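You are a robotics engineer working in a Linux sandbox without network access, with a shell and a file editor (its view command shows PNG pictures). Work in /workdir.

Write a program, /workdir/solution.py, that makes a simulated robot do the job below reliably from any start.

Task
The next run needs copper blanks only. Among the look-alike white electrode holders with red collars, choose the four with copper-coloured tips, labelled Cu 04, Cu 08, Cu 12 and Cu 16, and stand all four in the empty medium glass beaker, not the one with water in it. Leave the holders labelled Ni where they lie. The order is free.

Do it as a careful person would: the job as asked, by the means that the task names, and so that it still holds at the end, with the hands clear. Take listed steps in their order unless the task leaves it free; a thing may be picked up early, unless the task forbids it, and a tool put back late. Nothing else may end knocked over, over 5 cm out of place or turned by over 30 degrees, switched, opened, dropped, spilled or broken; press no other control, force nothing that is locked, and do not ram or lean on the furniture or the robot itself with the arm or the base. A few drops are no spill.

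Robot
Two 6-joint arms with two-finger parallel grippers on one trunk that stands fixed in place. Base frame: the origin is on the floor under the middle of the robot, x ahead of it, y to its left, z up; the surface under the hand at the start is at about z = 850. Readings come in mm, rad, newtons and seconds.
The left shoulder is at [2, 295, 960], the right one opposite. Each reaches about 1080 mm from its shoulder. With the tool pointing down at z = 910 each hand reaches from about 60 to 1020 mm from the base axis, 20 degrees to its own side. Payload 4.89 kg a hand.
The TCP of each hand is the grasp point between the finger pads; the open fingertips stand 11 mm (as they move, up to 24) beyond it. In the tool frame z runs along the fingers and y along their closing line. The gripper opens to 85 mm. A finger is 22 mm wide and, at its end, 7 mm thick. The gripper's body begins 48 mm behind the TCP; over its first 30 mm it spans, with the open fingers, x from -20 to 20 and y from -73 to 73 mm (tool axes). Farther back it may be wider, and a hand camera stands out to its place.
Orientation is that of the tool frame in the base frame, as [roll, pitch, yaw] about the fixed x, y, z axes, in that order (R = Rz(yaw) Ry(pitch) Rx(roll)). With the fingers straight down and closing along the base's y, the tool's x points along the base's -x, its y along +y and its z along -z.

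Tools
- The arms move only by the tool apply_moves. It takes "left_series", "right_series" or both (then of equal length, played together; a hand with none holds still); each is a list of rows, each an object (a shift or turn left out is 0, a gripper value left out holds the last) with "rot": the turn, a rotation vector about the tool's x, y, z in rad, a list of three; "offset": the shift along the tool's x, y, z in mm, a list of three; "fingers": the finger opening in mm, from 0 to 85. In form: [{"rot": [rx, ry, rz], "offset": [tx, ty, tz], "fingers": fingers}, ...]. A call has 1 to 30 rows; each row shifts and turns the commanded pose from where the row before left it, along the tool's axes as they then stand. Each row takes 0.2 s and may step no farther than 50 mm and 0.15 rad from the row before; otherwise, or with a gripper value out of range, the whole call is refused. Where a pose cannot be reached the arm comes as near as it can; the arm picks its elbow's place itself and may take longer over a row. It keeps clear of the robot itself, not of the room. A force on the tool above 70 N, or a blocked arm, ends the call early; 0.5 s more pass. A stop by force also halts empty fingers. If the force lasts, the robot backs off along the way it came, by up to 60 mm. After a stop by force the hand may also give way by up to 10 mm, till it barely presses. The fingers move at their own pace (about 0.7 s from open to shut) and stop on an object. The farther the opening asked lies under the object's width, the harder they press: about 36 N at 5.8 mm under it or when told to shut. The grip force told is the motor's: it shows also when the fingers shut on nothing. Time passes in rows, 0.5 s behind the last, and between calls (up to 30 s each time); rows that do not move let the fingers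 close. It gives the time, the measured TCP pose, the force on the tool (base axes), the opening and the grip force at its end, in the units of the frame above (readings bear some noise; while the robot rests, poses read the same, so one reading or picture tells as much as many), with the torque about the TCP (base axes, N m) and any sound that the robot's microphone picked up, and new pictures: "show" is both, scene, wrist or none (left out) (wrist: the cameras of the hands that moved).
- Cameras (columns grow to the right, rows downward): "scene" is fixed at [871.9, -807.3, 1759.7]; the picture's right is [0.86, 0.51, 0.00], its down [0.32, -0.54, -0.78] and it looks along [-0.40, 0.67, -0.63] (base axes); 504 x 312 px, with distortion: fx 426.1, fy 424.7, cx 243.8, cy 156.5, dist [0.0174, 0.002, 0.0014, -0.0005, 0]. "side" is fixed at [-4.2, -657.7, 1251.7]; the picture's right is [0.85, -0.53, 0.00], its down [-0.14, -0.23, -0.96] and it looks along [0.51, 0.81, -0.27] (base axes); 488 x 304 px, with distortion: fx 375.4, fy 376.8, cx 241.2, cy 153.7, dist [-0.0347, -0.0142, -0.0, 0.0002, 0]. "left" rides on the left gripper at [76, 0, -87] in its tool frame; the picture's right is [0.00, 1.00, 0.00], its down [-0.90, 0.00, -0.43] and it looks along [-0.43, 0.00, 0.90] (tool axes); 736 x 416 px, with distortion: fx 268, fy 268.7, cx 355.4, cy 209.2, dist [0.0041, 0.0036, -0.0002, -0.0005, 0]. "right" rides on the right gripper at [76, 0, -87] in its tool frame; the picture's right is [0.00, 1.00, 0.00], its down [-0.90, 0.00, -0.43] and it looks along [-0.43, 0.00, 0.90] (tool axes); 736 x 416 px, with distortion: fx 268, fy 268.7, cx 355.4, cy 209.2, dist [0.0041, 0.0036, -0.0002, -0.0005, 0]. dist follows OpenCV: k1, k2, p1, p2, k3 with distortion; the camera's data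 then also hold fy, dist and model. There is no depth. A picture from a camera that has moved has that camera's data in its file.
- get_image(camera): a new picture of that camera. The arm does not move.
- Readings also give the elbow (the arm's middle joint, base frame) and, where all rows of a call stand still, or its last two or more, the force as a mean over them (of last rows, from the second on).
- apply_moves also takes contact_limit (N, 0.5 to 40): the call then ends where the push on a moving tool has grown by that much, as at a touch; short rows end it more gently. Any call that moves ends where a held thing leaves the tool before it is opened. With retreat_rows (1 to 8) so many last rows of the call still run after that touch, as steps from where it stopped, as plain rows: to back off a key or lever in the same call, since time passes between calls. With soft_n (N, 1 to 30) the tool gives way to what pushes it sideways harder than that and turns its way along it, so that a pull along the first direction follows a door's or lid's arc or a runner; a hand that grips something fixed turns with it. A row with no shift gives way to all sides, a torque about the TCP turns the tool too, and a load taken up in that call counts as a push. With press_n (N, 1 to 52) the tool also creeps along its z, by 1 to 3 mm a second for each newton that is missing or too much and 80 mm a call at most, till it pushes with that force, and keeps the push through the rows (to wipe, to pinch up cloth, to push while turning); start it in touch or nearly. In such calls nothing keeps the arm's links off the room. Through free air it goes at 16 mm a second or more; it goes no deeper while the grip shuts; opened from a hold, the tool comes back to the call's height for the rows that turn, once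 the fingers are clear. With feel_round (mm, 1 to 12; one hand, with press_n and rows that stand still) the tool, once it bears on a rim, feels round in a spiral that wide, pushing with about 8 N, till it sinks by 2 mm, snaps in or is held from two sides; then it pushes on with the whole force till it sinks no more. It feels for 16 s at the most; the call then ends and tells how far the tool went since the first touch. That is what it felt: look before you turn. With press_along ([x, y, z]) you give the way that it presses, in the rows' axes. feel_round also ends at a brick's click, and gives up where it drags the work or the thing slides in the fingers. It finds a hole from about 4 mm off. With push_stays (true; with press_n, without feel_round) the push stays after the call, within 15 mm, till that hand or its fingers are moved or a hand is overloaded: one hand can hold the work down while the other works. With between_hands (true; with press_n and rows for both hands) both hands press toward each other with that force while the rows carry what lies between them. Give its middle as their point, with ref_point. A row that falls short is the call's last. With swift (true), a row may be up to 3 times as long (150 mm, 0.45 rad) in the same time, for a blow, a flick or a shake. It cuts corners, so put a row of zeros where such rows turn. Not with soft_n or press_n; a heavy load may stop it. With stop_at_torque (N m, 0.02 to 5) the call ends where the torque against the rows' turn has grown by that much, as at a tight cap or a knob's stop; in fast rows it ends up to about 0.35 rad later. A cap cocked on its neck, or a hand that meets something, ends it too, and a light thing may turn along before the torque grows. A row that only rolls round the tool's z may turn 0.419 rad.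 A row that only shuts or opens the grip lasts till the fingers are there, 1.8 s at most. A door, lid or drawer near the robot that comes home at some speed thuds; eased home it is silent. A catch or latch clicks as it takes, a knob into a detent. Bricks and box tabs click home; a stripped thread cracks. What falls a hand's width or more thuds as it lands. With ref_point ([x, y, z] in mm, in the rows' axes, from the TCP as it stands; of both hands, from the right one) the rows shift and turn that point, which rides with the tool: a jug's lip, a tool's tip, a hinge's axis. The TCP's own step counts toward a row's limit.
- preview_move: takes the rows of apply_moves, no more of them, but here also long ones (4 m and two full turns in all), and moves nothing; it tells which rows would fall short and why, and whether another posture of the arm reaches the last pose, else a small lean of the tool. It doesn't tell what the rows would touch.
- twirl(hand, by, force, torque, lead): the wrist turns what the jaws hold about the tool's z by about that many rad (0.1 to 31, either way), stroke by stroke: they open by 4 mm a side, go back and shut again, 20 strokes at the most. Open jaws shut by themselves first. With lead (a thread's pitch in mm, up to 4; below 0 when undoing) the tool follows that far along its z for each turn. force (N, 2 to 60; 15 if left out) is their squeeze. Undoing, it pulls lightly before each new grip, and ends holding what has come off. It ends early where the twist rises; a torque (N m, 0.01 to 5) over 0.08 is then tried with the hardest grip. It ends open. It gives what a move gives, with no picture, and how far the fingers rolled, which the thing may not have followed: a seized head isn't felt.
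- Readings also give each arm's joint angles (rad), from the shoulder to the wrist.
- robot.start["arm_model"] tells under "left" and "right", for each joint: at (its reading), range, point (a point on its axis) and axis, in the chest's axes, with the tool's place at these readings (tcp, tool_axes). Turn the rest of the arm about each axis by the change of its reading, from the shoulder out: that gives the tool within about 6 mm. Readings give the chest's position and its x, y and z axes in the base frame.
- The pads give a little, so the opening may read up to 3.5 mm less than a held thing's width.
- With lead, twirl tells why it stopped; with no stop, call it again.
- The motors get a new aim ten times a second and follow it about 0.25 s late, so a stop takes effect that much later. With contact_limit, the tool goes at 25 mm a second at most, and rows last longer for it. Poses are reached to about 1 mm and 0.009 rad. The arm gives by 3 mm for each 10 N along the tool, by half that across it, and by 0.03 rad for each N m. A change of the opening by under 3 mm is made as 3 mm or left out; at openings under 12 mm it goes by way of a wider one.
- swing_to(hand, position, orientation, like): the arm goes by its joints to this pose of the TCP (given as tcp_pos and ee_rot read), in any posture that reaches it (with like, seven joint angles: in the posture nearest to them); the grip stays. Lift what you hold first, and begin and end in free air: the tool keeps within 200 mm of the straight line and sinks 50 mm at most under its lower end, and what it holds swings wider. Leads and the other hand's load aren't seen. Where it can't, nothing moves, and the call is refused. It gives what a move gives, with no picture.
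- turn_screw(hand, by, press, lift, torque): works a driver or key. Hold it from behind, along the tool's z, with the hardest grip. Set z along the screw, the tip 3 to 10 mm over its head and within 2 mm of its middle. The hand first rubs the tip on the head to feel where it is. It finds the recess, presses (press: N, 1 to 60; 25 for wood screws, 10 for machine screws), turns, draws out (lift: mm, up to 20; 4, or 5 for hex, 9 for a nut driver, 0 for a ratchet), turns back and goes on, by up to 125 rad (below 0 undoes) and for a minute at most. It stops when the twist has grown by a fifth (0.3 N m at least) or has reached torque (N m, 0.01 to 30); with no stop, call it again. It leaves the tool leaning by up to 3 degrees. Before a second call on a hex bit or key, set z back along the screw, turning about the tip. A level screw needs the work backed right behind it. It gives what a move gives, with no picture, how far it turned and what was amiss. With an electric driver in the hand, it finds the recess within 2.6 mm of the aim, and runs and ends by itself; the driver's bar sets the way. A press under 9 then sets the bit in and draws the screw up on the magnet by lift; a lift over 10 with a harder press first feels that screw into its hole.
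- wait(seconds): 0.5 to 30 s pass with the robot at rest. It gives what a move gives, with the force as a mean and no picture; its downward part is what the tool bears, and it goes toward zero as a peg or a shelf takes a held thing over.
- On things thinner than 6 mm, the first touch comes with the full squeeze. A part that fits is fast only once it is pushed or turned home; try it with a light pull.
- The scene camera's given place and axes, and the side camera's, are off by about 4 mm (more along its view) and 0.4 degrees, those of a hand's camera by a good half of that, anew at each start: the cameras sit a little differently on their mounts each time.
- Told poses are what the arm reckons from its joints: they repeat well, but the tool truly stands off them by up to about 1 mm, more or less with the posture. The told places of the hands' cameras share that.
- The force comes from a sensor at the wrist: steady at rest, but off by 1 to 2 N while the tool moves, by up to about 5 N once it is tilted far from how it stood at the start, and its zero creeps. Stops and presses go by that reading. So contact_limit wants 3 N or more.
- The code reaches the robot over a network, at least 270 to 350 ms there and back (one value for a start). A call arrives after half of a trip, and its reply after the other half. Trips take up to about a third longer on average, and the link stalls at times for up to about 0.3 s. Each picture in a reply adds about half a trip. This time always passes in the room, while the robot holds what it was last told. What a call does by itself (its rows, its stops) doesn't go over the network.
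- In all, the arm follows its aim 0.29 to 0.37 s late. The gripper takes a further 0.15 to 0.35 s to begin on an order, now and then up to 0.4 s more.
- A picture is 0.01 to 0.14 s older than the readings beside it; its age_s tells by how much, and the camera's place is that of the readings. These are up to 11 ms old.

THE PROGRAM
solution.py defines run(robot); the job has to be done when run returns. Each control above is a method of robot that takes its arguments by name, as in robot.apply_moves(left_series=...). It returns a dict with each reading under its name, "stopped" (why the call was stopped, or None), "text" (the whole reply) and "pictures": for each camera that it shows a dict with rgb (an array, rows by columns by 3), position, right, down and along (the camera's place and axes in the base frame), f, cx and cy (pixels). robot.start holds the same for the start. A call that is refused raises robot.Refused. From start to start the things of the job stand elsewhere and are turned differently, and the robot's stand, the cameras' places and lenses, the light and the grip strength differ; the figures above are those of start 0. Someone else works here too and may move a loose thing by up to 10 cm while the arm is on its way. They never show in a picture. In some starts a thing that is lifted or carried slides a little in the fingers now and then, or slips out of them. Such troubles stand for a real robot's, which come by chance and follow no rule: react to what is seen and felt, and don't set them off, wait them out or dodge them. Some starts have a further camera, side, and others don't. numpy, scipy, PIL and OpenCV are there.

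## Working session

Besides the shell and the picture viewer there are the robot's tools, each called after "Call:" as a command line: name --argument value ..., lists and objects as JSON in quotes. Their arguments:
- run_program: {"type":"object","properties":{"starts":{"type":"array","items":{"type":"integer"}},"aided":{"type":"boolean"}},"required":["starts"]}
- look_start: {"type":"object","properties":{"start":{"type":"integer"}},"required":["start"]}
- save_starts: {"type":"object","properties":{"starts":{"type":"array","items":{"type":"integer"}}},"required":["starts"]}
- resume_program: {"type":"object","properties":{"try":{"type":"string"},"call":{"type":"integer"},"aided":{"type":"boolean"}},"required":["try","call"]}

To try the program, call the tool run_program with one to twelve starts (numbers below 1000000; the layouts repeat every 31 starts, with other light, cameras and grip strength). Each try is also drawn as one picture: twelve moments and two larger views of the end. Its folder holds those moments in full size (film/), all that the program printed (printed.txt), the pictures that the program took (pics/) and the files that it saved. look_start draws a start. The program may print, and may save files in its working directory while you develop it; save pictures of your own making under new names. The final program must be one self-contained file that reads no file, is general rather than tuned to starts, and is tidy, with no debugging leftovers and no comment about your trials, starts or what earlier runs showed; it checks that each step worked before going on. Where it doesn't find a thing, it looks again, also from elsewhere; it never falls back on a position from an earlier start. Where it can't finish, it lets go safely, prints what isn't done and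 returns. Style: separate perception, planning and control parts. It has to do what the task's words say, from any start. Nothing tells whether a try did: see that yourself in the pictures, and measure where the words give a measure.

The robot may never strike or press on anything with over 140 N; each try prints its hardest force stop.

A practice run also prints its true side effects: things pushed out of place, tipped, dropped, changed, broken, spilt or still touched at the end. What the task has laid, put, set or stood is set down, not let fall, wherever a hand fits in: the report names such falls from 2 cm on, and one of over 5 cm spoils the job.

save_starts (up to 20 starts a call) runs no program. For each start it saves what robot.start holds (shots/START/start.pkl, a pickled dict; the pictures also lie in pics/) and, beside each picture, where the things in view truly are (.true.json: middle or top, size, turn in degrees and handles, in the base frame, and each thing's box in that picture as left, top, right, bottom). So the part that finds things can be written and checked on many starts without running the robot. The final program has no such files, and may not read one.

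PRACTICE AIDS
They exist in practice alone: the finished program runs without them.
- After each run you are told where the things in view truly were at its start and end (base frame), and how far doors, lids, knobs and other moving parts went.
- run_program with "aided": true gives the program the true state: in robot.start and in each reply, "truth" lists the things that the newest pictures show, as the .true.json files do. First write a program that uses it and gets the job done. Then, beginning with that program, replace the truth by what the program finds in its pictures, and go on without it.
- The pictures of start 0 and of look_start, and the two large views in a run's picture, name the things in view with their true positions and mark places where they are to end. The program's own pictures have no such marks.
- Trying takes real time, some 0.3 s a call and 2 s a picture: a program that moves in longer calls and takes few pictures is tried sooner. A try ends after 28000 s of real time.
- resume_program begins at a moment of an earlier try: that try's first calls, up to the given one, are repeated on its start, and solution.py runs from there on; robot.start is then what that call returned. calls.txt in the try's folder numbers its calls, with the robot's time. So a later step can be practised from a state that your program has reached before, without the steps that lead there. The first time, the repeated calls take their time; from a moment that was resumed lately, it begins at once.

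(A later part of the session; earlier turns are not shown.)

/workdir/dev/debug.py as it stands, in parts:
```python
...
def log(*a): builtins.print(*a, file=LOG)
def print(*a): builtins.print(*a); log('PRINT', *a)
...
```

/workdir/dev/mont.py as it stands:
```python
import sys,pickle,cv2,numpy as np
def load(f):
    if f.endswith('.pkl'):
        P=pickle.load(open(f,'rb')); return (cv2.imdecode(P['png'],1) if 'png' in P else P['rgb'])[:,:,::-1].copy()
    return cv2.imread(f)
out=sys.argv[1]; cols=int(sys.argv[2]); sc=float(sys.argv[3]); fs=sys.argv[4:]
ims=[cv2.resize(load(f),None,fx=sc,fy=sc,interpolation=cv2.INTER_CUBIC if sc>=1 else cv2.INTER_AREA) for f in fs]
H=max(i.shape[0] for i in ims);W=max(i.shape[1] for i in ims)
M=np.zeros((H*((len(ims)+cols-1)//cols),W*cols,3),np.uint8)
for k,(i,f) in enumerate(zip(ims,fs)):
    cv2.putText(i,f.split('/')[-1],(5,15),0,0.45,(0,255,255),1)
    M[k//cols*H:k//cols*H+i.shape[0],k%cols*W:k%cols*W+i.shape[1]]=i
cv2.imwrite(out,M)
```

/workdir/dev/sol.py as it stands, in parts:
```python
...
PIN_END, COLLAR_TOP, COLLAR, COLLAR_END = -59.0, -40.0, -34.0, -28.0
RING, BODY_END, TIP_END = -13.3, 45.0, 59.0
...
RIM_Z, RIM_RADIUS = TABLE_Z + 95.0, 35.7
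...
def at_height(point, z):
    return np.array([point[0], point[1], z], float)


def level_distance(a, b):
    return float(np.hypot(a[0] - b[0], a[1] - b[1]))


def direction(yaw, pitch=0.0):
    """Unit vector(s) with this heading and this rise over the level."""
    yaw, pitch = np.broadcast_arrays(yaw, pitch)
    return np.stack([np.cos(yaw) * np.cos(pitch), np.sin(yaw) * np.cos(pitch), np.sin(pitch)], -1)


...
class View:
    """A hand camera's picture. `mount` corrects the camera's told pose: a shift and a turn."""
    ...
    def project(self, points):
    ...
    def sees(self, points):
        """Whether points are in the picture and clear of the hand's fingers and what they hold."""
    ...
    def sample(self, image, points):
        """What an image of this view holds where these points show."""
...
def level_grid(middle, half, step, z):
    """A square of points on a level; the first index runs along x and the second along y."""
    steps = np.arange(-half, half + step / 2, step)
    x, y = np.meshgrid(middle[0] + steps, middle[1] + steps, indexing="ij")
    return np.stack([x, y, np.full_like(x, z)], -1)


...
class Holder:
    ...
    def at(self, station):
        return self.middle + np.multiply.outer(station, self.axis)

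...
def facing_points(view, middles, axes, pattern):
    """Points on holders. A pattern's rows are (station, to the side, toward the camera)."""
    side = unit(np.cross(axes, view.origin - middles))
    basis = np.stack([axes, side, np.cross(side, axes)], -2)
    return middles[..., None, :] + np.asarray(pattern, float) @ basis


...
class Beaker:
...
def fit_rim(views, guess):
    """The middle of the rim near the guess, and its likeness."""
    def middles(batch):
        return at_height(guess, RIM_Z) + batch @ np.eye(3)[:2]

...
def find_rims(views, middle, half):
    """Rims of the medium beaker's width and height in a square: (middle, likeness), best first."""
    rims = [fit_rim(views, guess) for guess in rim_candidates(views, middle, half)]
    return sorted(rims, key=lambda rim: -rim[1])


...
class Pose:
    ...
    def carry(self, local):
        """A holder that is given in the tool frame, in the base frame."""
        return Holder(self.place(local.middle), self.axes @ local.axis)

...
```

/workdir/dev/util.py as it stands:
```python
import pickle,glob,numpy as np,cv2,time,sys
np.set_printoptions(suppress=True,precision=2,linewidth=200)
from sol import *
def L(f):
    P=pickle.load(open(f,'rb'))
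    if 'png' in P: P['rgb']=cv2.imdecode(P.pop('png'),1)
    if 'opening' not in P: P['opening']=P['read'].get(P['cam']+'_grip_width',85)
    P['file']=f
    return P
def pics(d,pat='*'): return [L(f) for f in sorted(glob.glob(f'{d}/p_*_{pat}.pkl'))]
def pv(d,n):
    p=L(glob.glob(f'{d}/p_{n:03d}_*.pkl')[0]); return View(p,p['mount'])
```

```bash
cd /workdir && python3 - <<'E'
import json,glob,pickle
seen={}
for f in glob.glob('runs/007_start45/p_*.pkl'):
    for t in pickle.load(open(f,'rb'))['truth'] or []:
        if t['name']!='electrode holder': seen.setdefault(t['name'],t)
for n,t in seen.items():
    if t['centre'][2]>890: print(n,t['centre'],t.get('size'),t.get('yaw'))
E
ls runs/007_start45/film | tr '\n' ' '; sed -n 48,60p runs/007_start17/log.txt | grep -v ' T ' | cut -c1-100; python3 dev/mont.py view/a.png 2 1 runs/007_start17/p_030* runs/007_start17/p_031* start0/pics/000_side.png runs/007_start45/p_021*
```

```text
medium beaker [485.0, -60.0, 898.0] [74.0, 72.0, 96.0] 137.0
webcam [689.0, -448.0, 909.0] [76.0, 88.0, 118.0] -90.0
stirring speed knob [711.0, 307.0, 922.0] None None
green crocodile clip [814.0, 278.0, 998.0] [29.0, 23.0, 49.0] -90.0
hotplate stirrer [805.0, 330.0, 1051.0] [154.0, 232.0, 402.0] -90.0
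cell cap [845.0, 330.0, 1024.0] [36.0, 36.0, 25.0] -90.0
heat knob [711.0, 353.0, 922.0] None None
glass cell [858.0, 323.0, 988.0] [78.0, 162.0, 85.0] -90.0
cell stand [847.0, 333.0, 953.0] [133.0, 134.0, 20.0] -90.0
hotplate plug [1035.0, -300.0, 1000.0] [36.0, 40.0, 43.0] -90.0
purge tube connector [779.0, 330.0, 1019.0] [8.0, 13.0, 12.0] -90.0
potentiostat power button [789.0, -493.0, 904.0] None None
potentiostat run button [789.0, -525.0, 904.0] None None
purge tube [814.0, 377.0, 1049.0] None None
vent tube connector [845.0, 367.0, 1004.0] [13.0, 8.0, 10.0] -90.0
vent tube [850.0, 412.0, 1042.0] None None
rinse beaker [702.0, 500.0, 895.0] [67.0, 65.0, 84.0] -108.0
00_0s.png 01_27s.png 02_47s.png 03_100s.png 04_119s.png 05_152s.png 06_187s.png 07_235s.png 08_280s.png 09_347s.png 10_410s.png 11_493s.png    find_rims  -> [[[ 785.12 -251.34  945.  ] 0.31] [[ 785.43 -291.87  945.  ] 0.26] [[ 666.85 -407.2
   pic 28 right [ 780.1 -361.9 1139.5]
   pic 29 right [ 780.7 -141.4 1139.3]
   find_rims  -> [[[ 803.2  -328.72  945.  ] 0.31] [[ 792.13 -277.45  945.  ] 0.23] [[ 832.48 -381.7
      TEXT 168.4 the right forearm leant on something, up to 14 N
   pic 30 right [ 797.8 -388.1 1101.2]
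      TEXT 170.6 the right forearm leant on something, up to 10 N
   pic 31 right [ 798.3 -269.6 1098.3]
```

View /workdir/view/a.png

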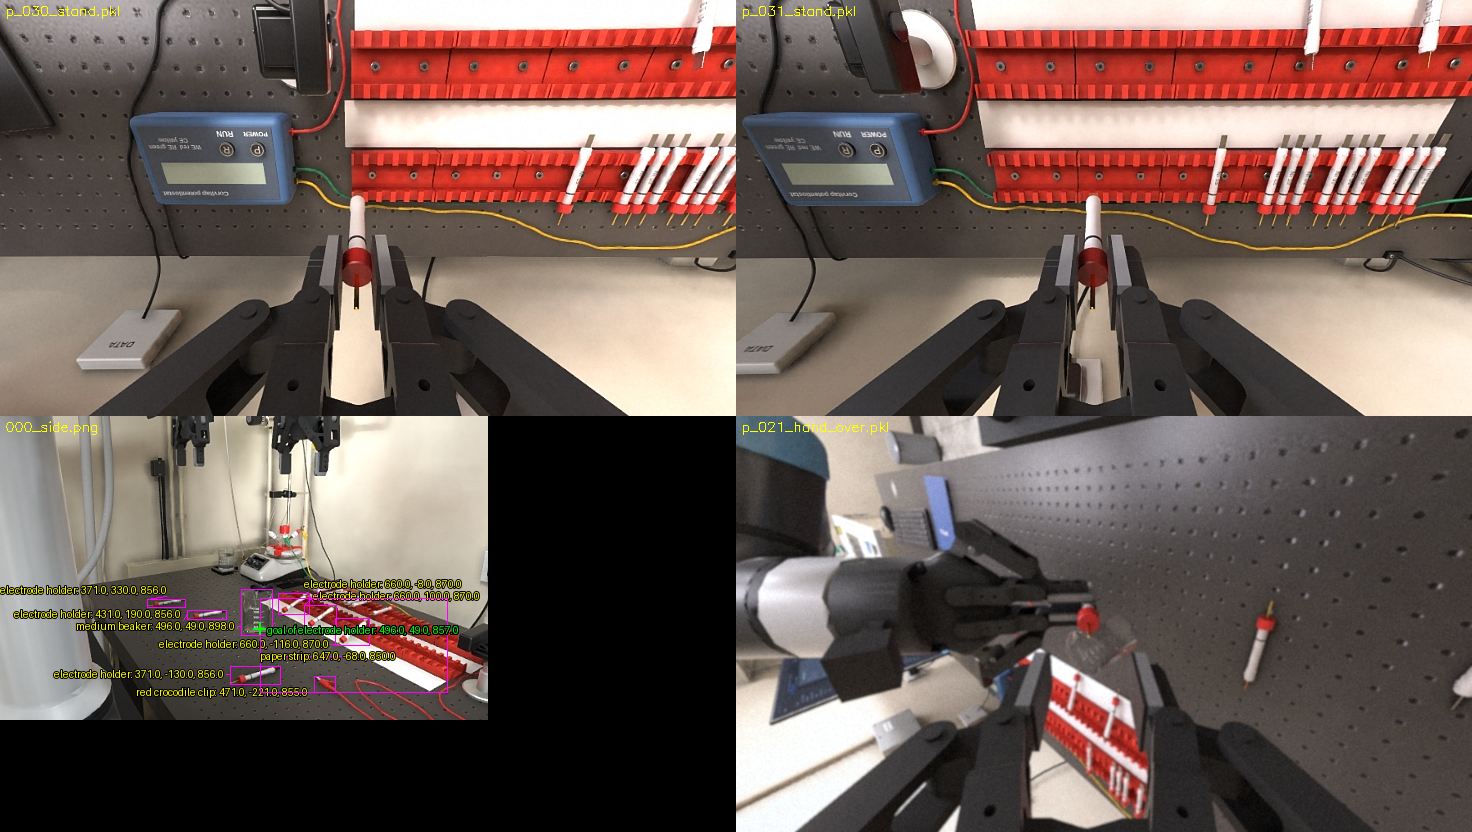

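```bash
cd /workdir && cat > dev/t_rim.py <<'E'
from util import *
import sol
def like(neg,redmask):
    def f(views, middles):
        count=48
        spokes = direction(np.linspace(0, 2 * np.pi, count, endpoint=False))
        circle = middles[..., None, :] + RIM_RADIUS*spokes
        total = seen = 0.0
        for view in views:
            inner, on, outer = (view.sample(view.shade, circle + step * spokes) for step in (-3, 0, 3))
            clear = view.sees(circle) & (np.maximum(inner, outer) < np.log(190.0))
            if redmask: clear &= np.max([view.sample(view.paint, circle + step * spokes)[...,0] for step in (-3,0,3)],axis=0)<0.3
            line = np.tanh((on - 0.5 * (inner + outer) - 0.4 * np.abs(inner - outer)) / 0.1)
            total = total + (np.maximum(line, neg) * clear).sum(-1)
            seen = seen + clear.sum(-1)
        return total / np.maximum(seen, 0.6 * count * min(len(views), 2))
    return f
F=[like(-.15,0),like(-.15,1),like(-.5,1),like(-1,1)]
R={}
for d in sorted(glob.glob('runs/00[67]_*')):
    fs=sorted(glob.glob(d+'/p_???_*.pkl'))[:90]; P=[L(f) for f in fs]; b=None
    for i,p in enumerate(P[:-1]):
        t=[t for t in p['truth'] if t['name']=='medium beaker']
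        if t: b=at_height(t[0]['centre'],RIM_Z)
        q=P[i+1]; tag=p['file'].split('_',3)[-1][:-4]
        if b is None or tag not in('pick','stand') or not q['file'].endswith(tag+'.pkl'): continue
        if abs(p['pose'][0][2]-q['pose'][0][2])>5 or level_distance(p['pose'][0],q['pose'][0])<30 or p['holding']!=q['holding']: continue
        V=[View(x,x['mount']) for x in(p,q)]; mid=(p['pose'][0]+q['pose'][0])/2-[25,0,0]
        rims=find_rims(V,mid,170)
        for m,l in rims:
            if level_distance(m,b)>8: R.setdefault((tag,'false'),[]).append([f(V,m) for f in F]+[*(m-b)[:2],int(d.split('start')[1]),i+1])
        if level_distance(mid,b)<150:
            m,l=fit_rim(V,b); R.setdefault((tag,'true'),[]).append([f(V,m) for f in F]+[*(b-mid)[:2],int(d.split('start')[1]),i+1])
for k,v in R.items():
    v=np.array(v); print(k,len(v)); print(np.percentile(v[:,:4],[0,10,50] if k[1]=='true' else [90,99,100],axis=0))
    o=np.argsort(v[:,2]); print(v[o[:3]] if k[1]=='true' else v[o[-3:]])
E
timeout 500 python3 dev/t_rim.py
```

```text
('pick', 'false') 253
[[0.24 0.16 0.1  0.07]
 [0.28 0.26 0.22 0.19]
 [0.31 0.28 0.24 0.22]]
[[  0.27   0.27   0.23   0.21 289.2  164.51  13.    43.  ]
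 [  0.27   0.27   0.24   0.22 331.43 243.86  45.    43.  ]
 [  0.28   0.28   0.24   0.2  305.33 311.15 102.    17.  ]]
('stand', 'false') 471
[[0.28 0.16 0.09 0.06]
 [0.35 0.24 0.2  0.17]
 [0.52 0.49 0.42 0.34]]
[[   0.29    0.28    0.24    0.21  306.9  -262.81   45.     84.  ]
 [   0.29    0.29    0.24    0.2   307.12 -263.19   45.     85.  ]
 [   0.52    0.49    0.42    0.34  -12.2    -4.24  102.     66.  ]]
('stand', 'true') 78
[[0.44 0.38 0.28 0.17]
 [0.6  0.61 0.53 0.45]
 [0.67 0.69 0.63 0.57]]
[[  0.44   0.38   0.28   0.17   4.1  -35.2  102.    66.  ]
 [  0.53   0.54   0.45   0.37  -1.25  -0.85   0.    54.  ]
 [  0.55   0.55   0.47   0.38   1.1   -2.65   0.    50.  ]]
('pick', 'true') 7
[[ 0.   -0.   -0.03 -0.06]
 [ 0.08 -0.   -0.01 -0.02]
 [ 0.37  0.31  0.3   0.28]]
[[   0.14   -0.     -0.03   -0.06  120.2   -11.9    36.     43.  ]
 [   0.      0.      0.      0.   -129.5   -31.65   13.     43.  ]
 [   0.22    0.17    0.1     0.04   72.3   -98.45  135.     59.  ]]
```

```bash
cd /workdir && grep -E '^   held' runs/007_start36/log.txt | cut -c1-200 | head -6;  grep -E '^   held' runs/007_start45/log.txt | cut -c1-200 | head -3; grep -E '^   held' runs/007_start3/log.txt | cut -c1-200 | head -3; cat > dev/ov.py <<'E'
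from util import *
def draw(v,h,im,sc,o,col):
    for st,r in((COLLAR_TOP,7.5),(COLLAR_END,7.5),(RING,5),(BODY_END,5.5),(PIN_END,1),(TIP_END,1)):
        pat=[(st,r*np.sin(a),r*np.cos(a)) for a in np.linspace(0,6.283,24)]
        px=(v.project(facing_points(v,h.middle,h.axis,pat))-o+.5)*sc
        cv2.polylines(im,[px.round().astype(np.int32)],True,col,1)
def crop(v,hs,sc=3,w=40,hh=75):
    c=v.project(hs[0].at(-25)).round().astype(int); o=np.clip(c-[w,hh],0,v.size-[2*w,2*hh])
    im=cv2.resize(v.picture['rgb'][o[1]:o[1]+2*hh,o[0]:o[0]+2*w,::-1],None,fx=sc,fy=sc,interpolation=cv2.INTER_CUBIC)
    for h,col in zip(hs,[(0,255,0),(255,255,0)]): draw(v,h,im,sc,o,col)
    return im
if __name__=='__main__':
  ims=[]
  for d in sys.argv[1:]:
    P=[L(f) for f in sorted(glob.glob(d+'/p_0[12]?_*.pkl'))]
    i=[k for k,p in enumerate(P) if 'stand' in p['file']][0]
    for q in (P[i-1],P[i+2]):
        T=Pose(*q['pose']); ims.append(crop(View(q,q['mount']),[T.carry(Holder(*P[i]['held'])),T.carry(Holder(*P[i+3]['held']))]))
  cv2.imwrite('view/a.png',np.hstack(ims))
E
python3 dev/ov.py runs/007_start{36,3,45}
```

```text
   held right H([-0.2 -0.  20.3] [-1.    0.    0.06]) -> H([-1.6 -0.2 20.8] [-1.    0.    0.06]) world [ 394.91   -1.01 1033.17] w 9.6
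   held left H([-3.   0.  51.1] [0. 0. 1.]) -> H([-3.   0.6 49.9] [ 0.01 -0.01  1.  ]) world [ 395.02   -0.   1033.66] w 15.2
   held left H([-3.   0.6 49.9] [ 0.01 -0.01  1.  ]) -> H([-11.7  -0.   51.6] [-0.24 -0.02  0.97]) world [ 586.78  123.07 1047.22] w 14.8
   held right H([-2.6  0.  10.5] [-0.95 -0.   -0.31]) -> H([-3.5 -0.   9.8] [-0.95  0.   -0.3 ]) world [ 394.65   -0.9  1033.99] w 9.6
   held left H([-4.6  0.  51.2] [-0.  0.  1.]) -> H([-4.8  0.5 50.9] [0.01 0.   1.  ]) world [ 394.76   -0.68 1034.15] w 14.8
   held left H([-4.8  0.5 50.9] [0.01 0.   1.  ]) -> H([-12.    0.4  52.1] [-0.21 -0.01  0.98]) world [ 586.99  123.35 1048.23] w 14.8
   held right H([ 0.1  0.  20.7] [-1.   -0.    0.06]) -> H([-0.2  0.1 20.2] [-1.    0.01  0.07]) world [ 350.7    43.93 1034.86] w 8.8
   held left H([-4.1  0.  50.6] [-0.  0.  1.]) -> H([-3.  -0.1 49.8] [-0.01 -0.01  1.  ]) world [ 349.76   44.12 1035.87] w 14.0
   held left H([-3.  -0.1 49.8] [-0.01 -0.01  1.  ]) -> H([-1.9 -0.8 45.1] [ 0.01 -0.01  1.  ]) world [ 509.65 -118.67 1053.32] w 14.0
   held right H([ 0.1 -0.  19.2] [-1.   -0.    0.07]) -> H([-4.  -0.2 22.2] [-1.    0.    0.04]) world [ 394.5    -0.97 1029.41] w 9.6
   held left H([-3.6 -0.  50.8] [ 0. -0.  1.]) -> H([-3.1  1.9 49.5] [-0.01  0.    1.  ]) world [ 394.04    0.46 1028.46] w 14.8
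   held left H([-3.1  1.9 49.5] [-0.01  0.    1.  ]) -> H([-6.3  1.2 52.4] [-0.1  -0.    0.99]) world [ 595.67  173.34 1044.99] w 13.6
```

View /workdir/view/a.png

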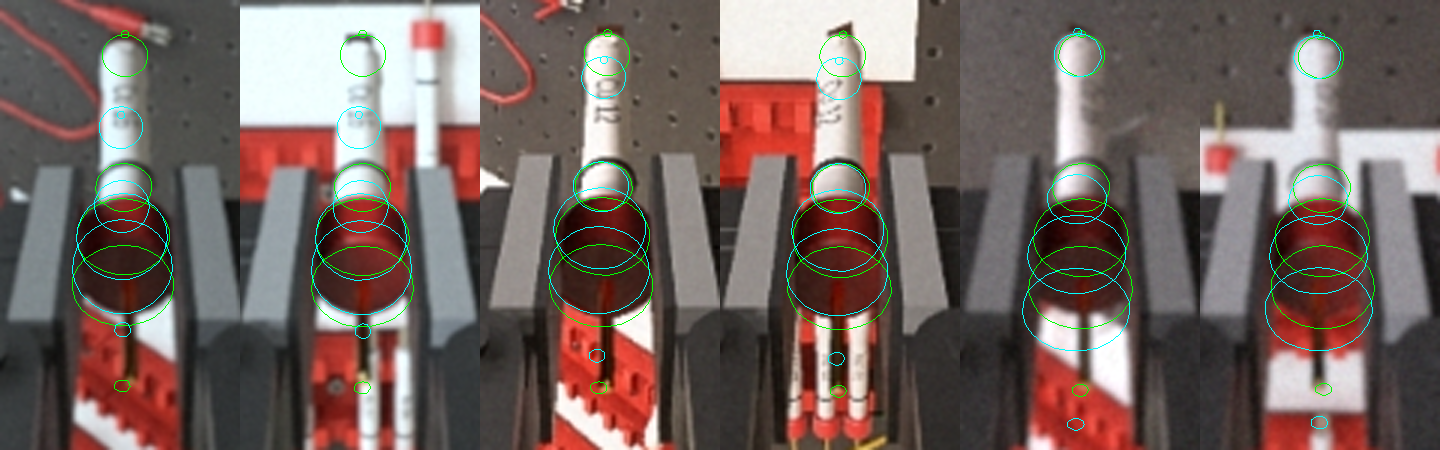

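```bash
cd /workdir && cat > dev/bk.py <<'E'
from util import *
ims=[]
for d in sys.argv[1:]:
    row=[]
    P=pics(d,'stand')
    for i,p in enumerate(P):
        t=[t for t in p['truth'] or [] if t['name']=='medium beaker']
        if p['holding'] or not P[i-1]['holding']: continue
        v=View(p,p['mount']); b=at_height(t[0]['centre'],RIM_Z) if t else find_rims([v],p['pose'][0],100)[0][0]
        g=level_grid(b,55,0.45,RIM_Z); im=np.clip(v.sample(v.rgb,g),0,255).astype(np.uint8)[:,:,::-1].copy()
        cv2.putText(im,d.split('start')[1]+' '+p['file'].split('/p_')[1][:3],(3,14),0,.45,(0,255,255)); row.append(im)
    row=(row+[row[0]*0]*5)[:5]; ims.append(np.hstack(row))
cv2.imwrite('view/a.png',np.vstack(ims))
E
python3 dev/bk.py runs/007_start{102,71,135}; grep -E '^   room|plan_standing|^STAND| True miss' runs/007_start102/log.txt | cut -c1-220 | grep -v STAND; grep -E 'find_holders|copper_tint' runs/007_start36/log.txt | tail -2
```

```text
   plan_standing  -> P([523.4 -79.3 964.4] z[-0.11  0.   -0.99] x[-0.98  0.17  0.11]) 0.2s
   room [7.07] collar/tip [12.   -1.5   4.02 -0.09] others []
   feel right [522.98 -79.26 959.43] True miss [0.52 0.76 2.27] F [0.6, 0.1, 0.5] w 14.1
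   plan_standing  -> P([496.8 -78.  964.4] z[ 0.1  -0.02 -1.  ] x[1.  0.  0.1]) 0.9s
   room [2.49] collar/tip [-19.5    0.   -11.39   0.  ] others [array([25.,  1., -0., -9.])]
   feel left [497.23 -77.96 959.37] True miss [ 1.57 -0.74  3.73] F [0.5, 0.9, 0.9] w 14.4
   plan_standing  -> P([512.1 -67.1 961.9] z[ 0.08 -0.03 -1.  ] x[-0.98  0.17 -0.08]) 1.6s
   room [3.69] collar/tip [ 1.5  10.5   9.48  9.09] others [array([ 24.,   0.,  -1., -10.]), array([-24.,   8.,  -6.,  -5.])]
   feel right [512.52 -67.17 956.92] True miss [-1.02  0.47  4.88] F [0.3, -0.4, -0.2] w 14.7
   plan_standing  -> P([517.7 -63.9 964.6] z[-0.11  0.01 -0.99] x[-0.99  0.    0.11]) 2.1s
   room [2.26] collar/tip [ 7.5  10.5  -0.61 10.5 ] others [array([ 24.,   4.,  -0., -11.]), array([-22.,  10.,  -2.,  -7.]), array([-20., -10.,   9.,  -1.])]
   feel left [517.3  -63.86 959.6 ] True miss [ 2.   -0.64 10.9 ] F [0.4, -0.3, 0.8] w 13.5
   plan_standing  -> P([496.8 -66.6 965.8] z[ 0.09 -0.05 -0.99] x[ 0.98 -0.17  0.1 ]) 2.3s
   room [1.13] collar/tip [-7.5  12.    0.48 10.59] others [array([-23.,   8.,  -9.,  -7.]), array([ 19.,   2., -10., -14.]), array([-16., -14.,   8.,   2.])]
   feel left [497.25 -66.72 960.77] True miss [-0.85 -1.78  3.23] F [0.3, -0.3, 1.3] w 13.5
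   find_holders  -> [H([660.2 153.7 864. ] [0.96 0.03 0.28])] 0.7s
   copper_tint  -> 6.92 0.0s
```

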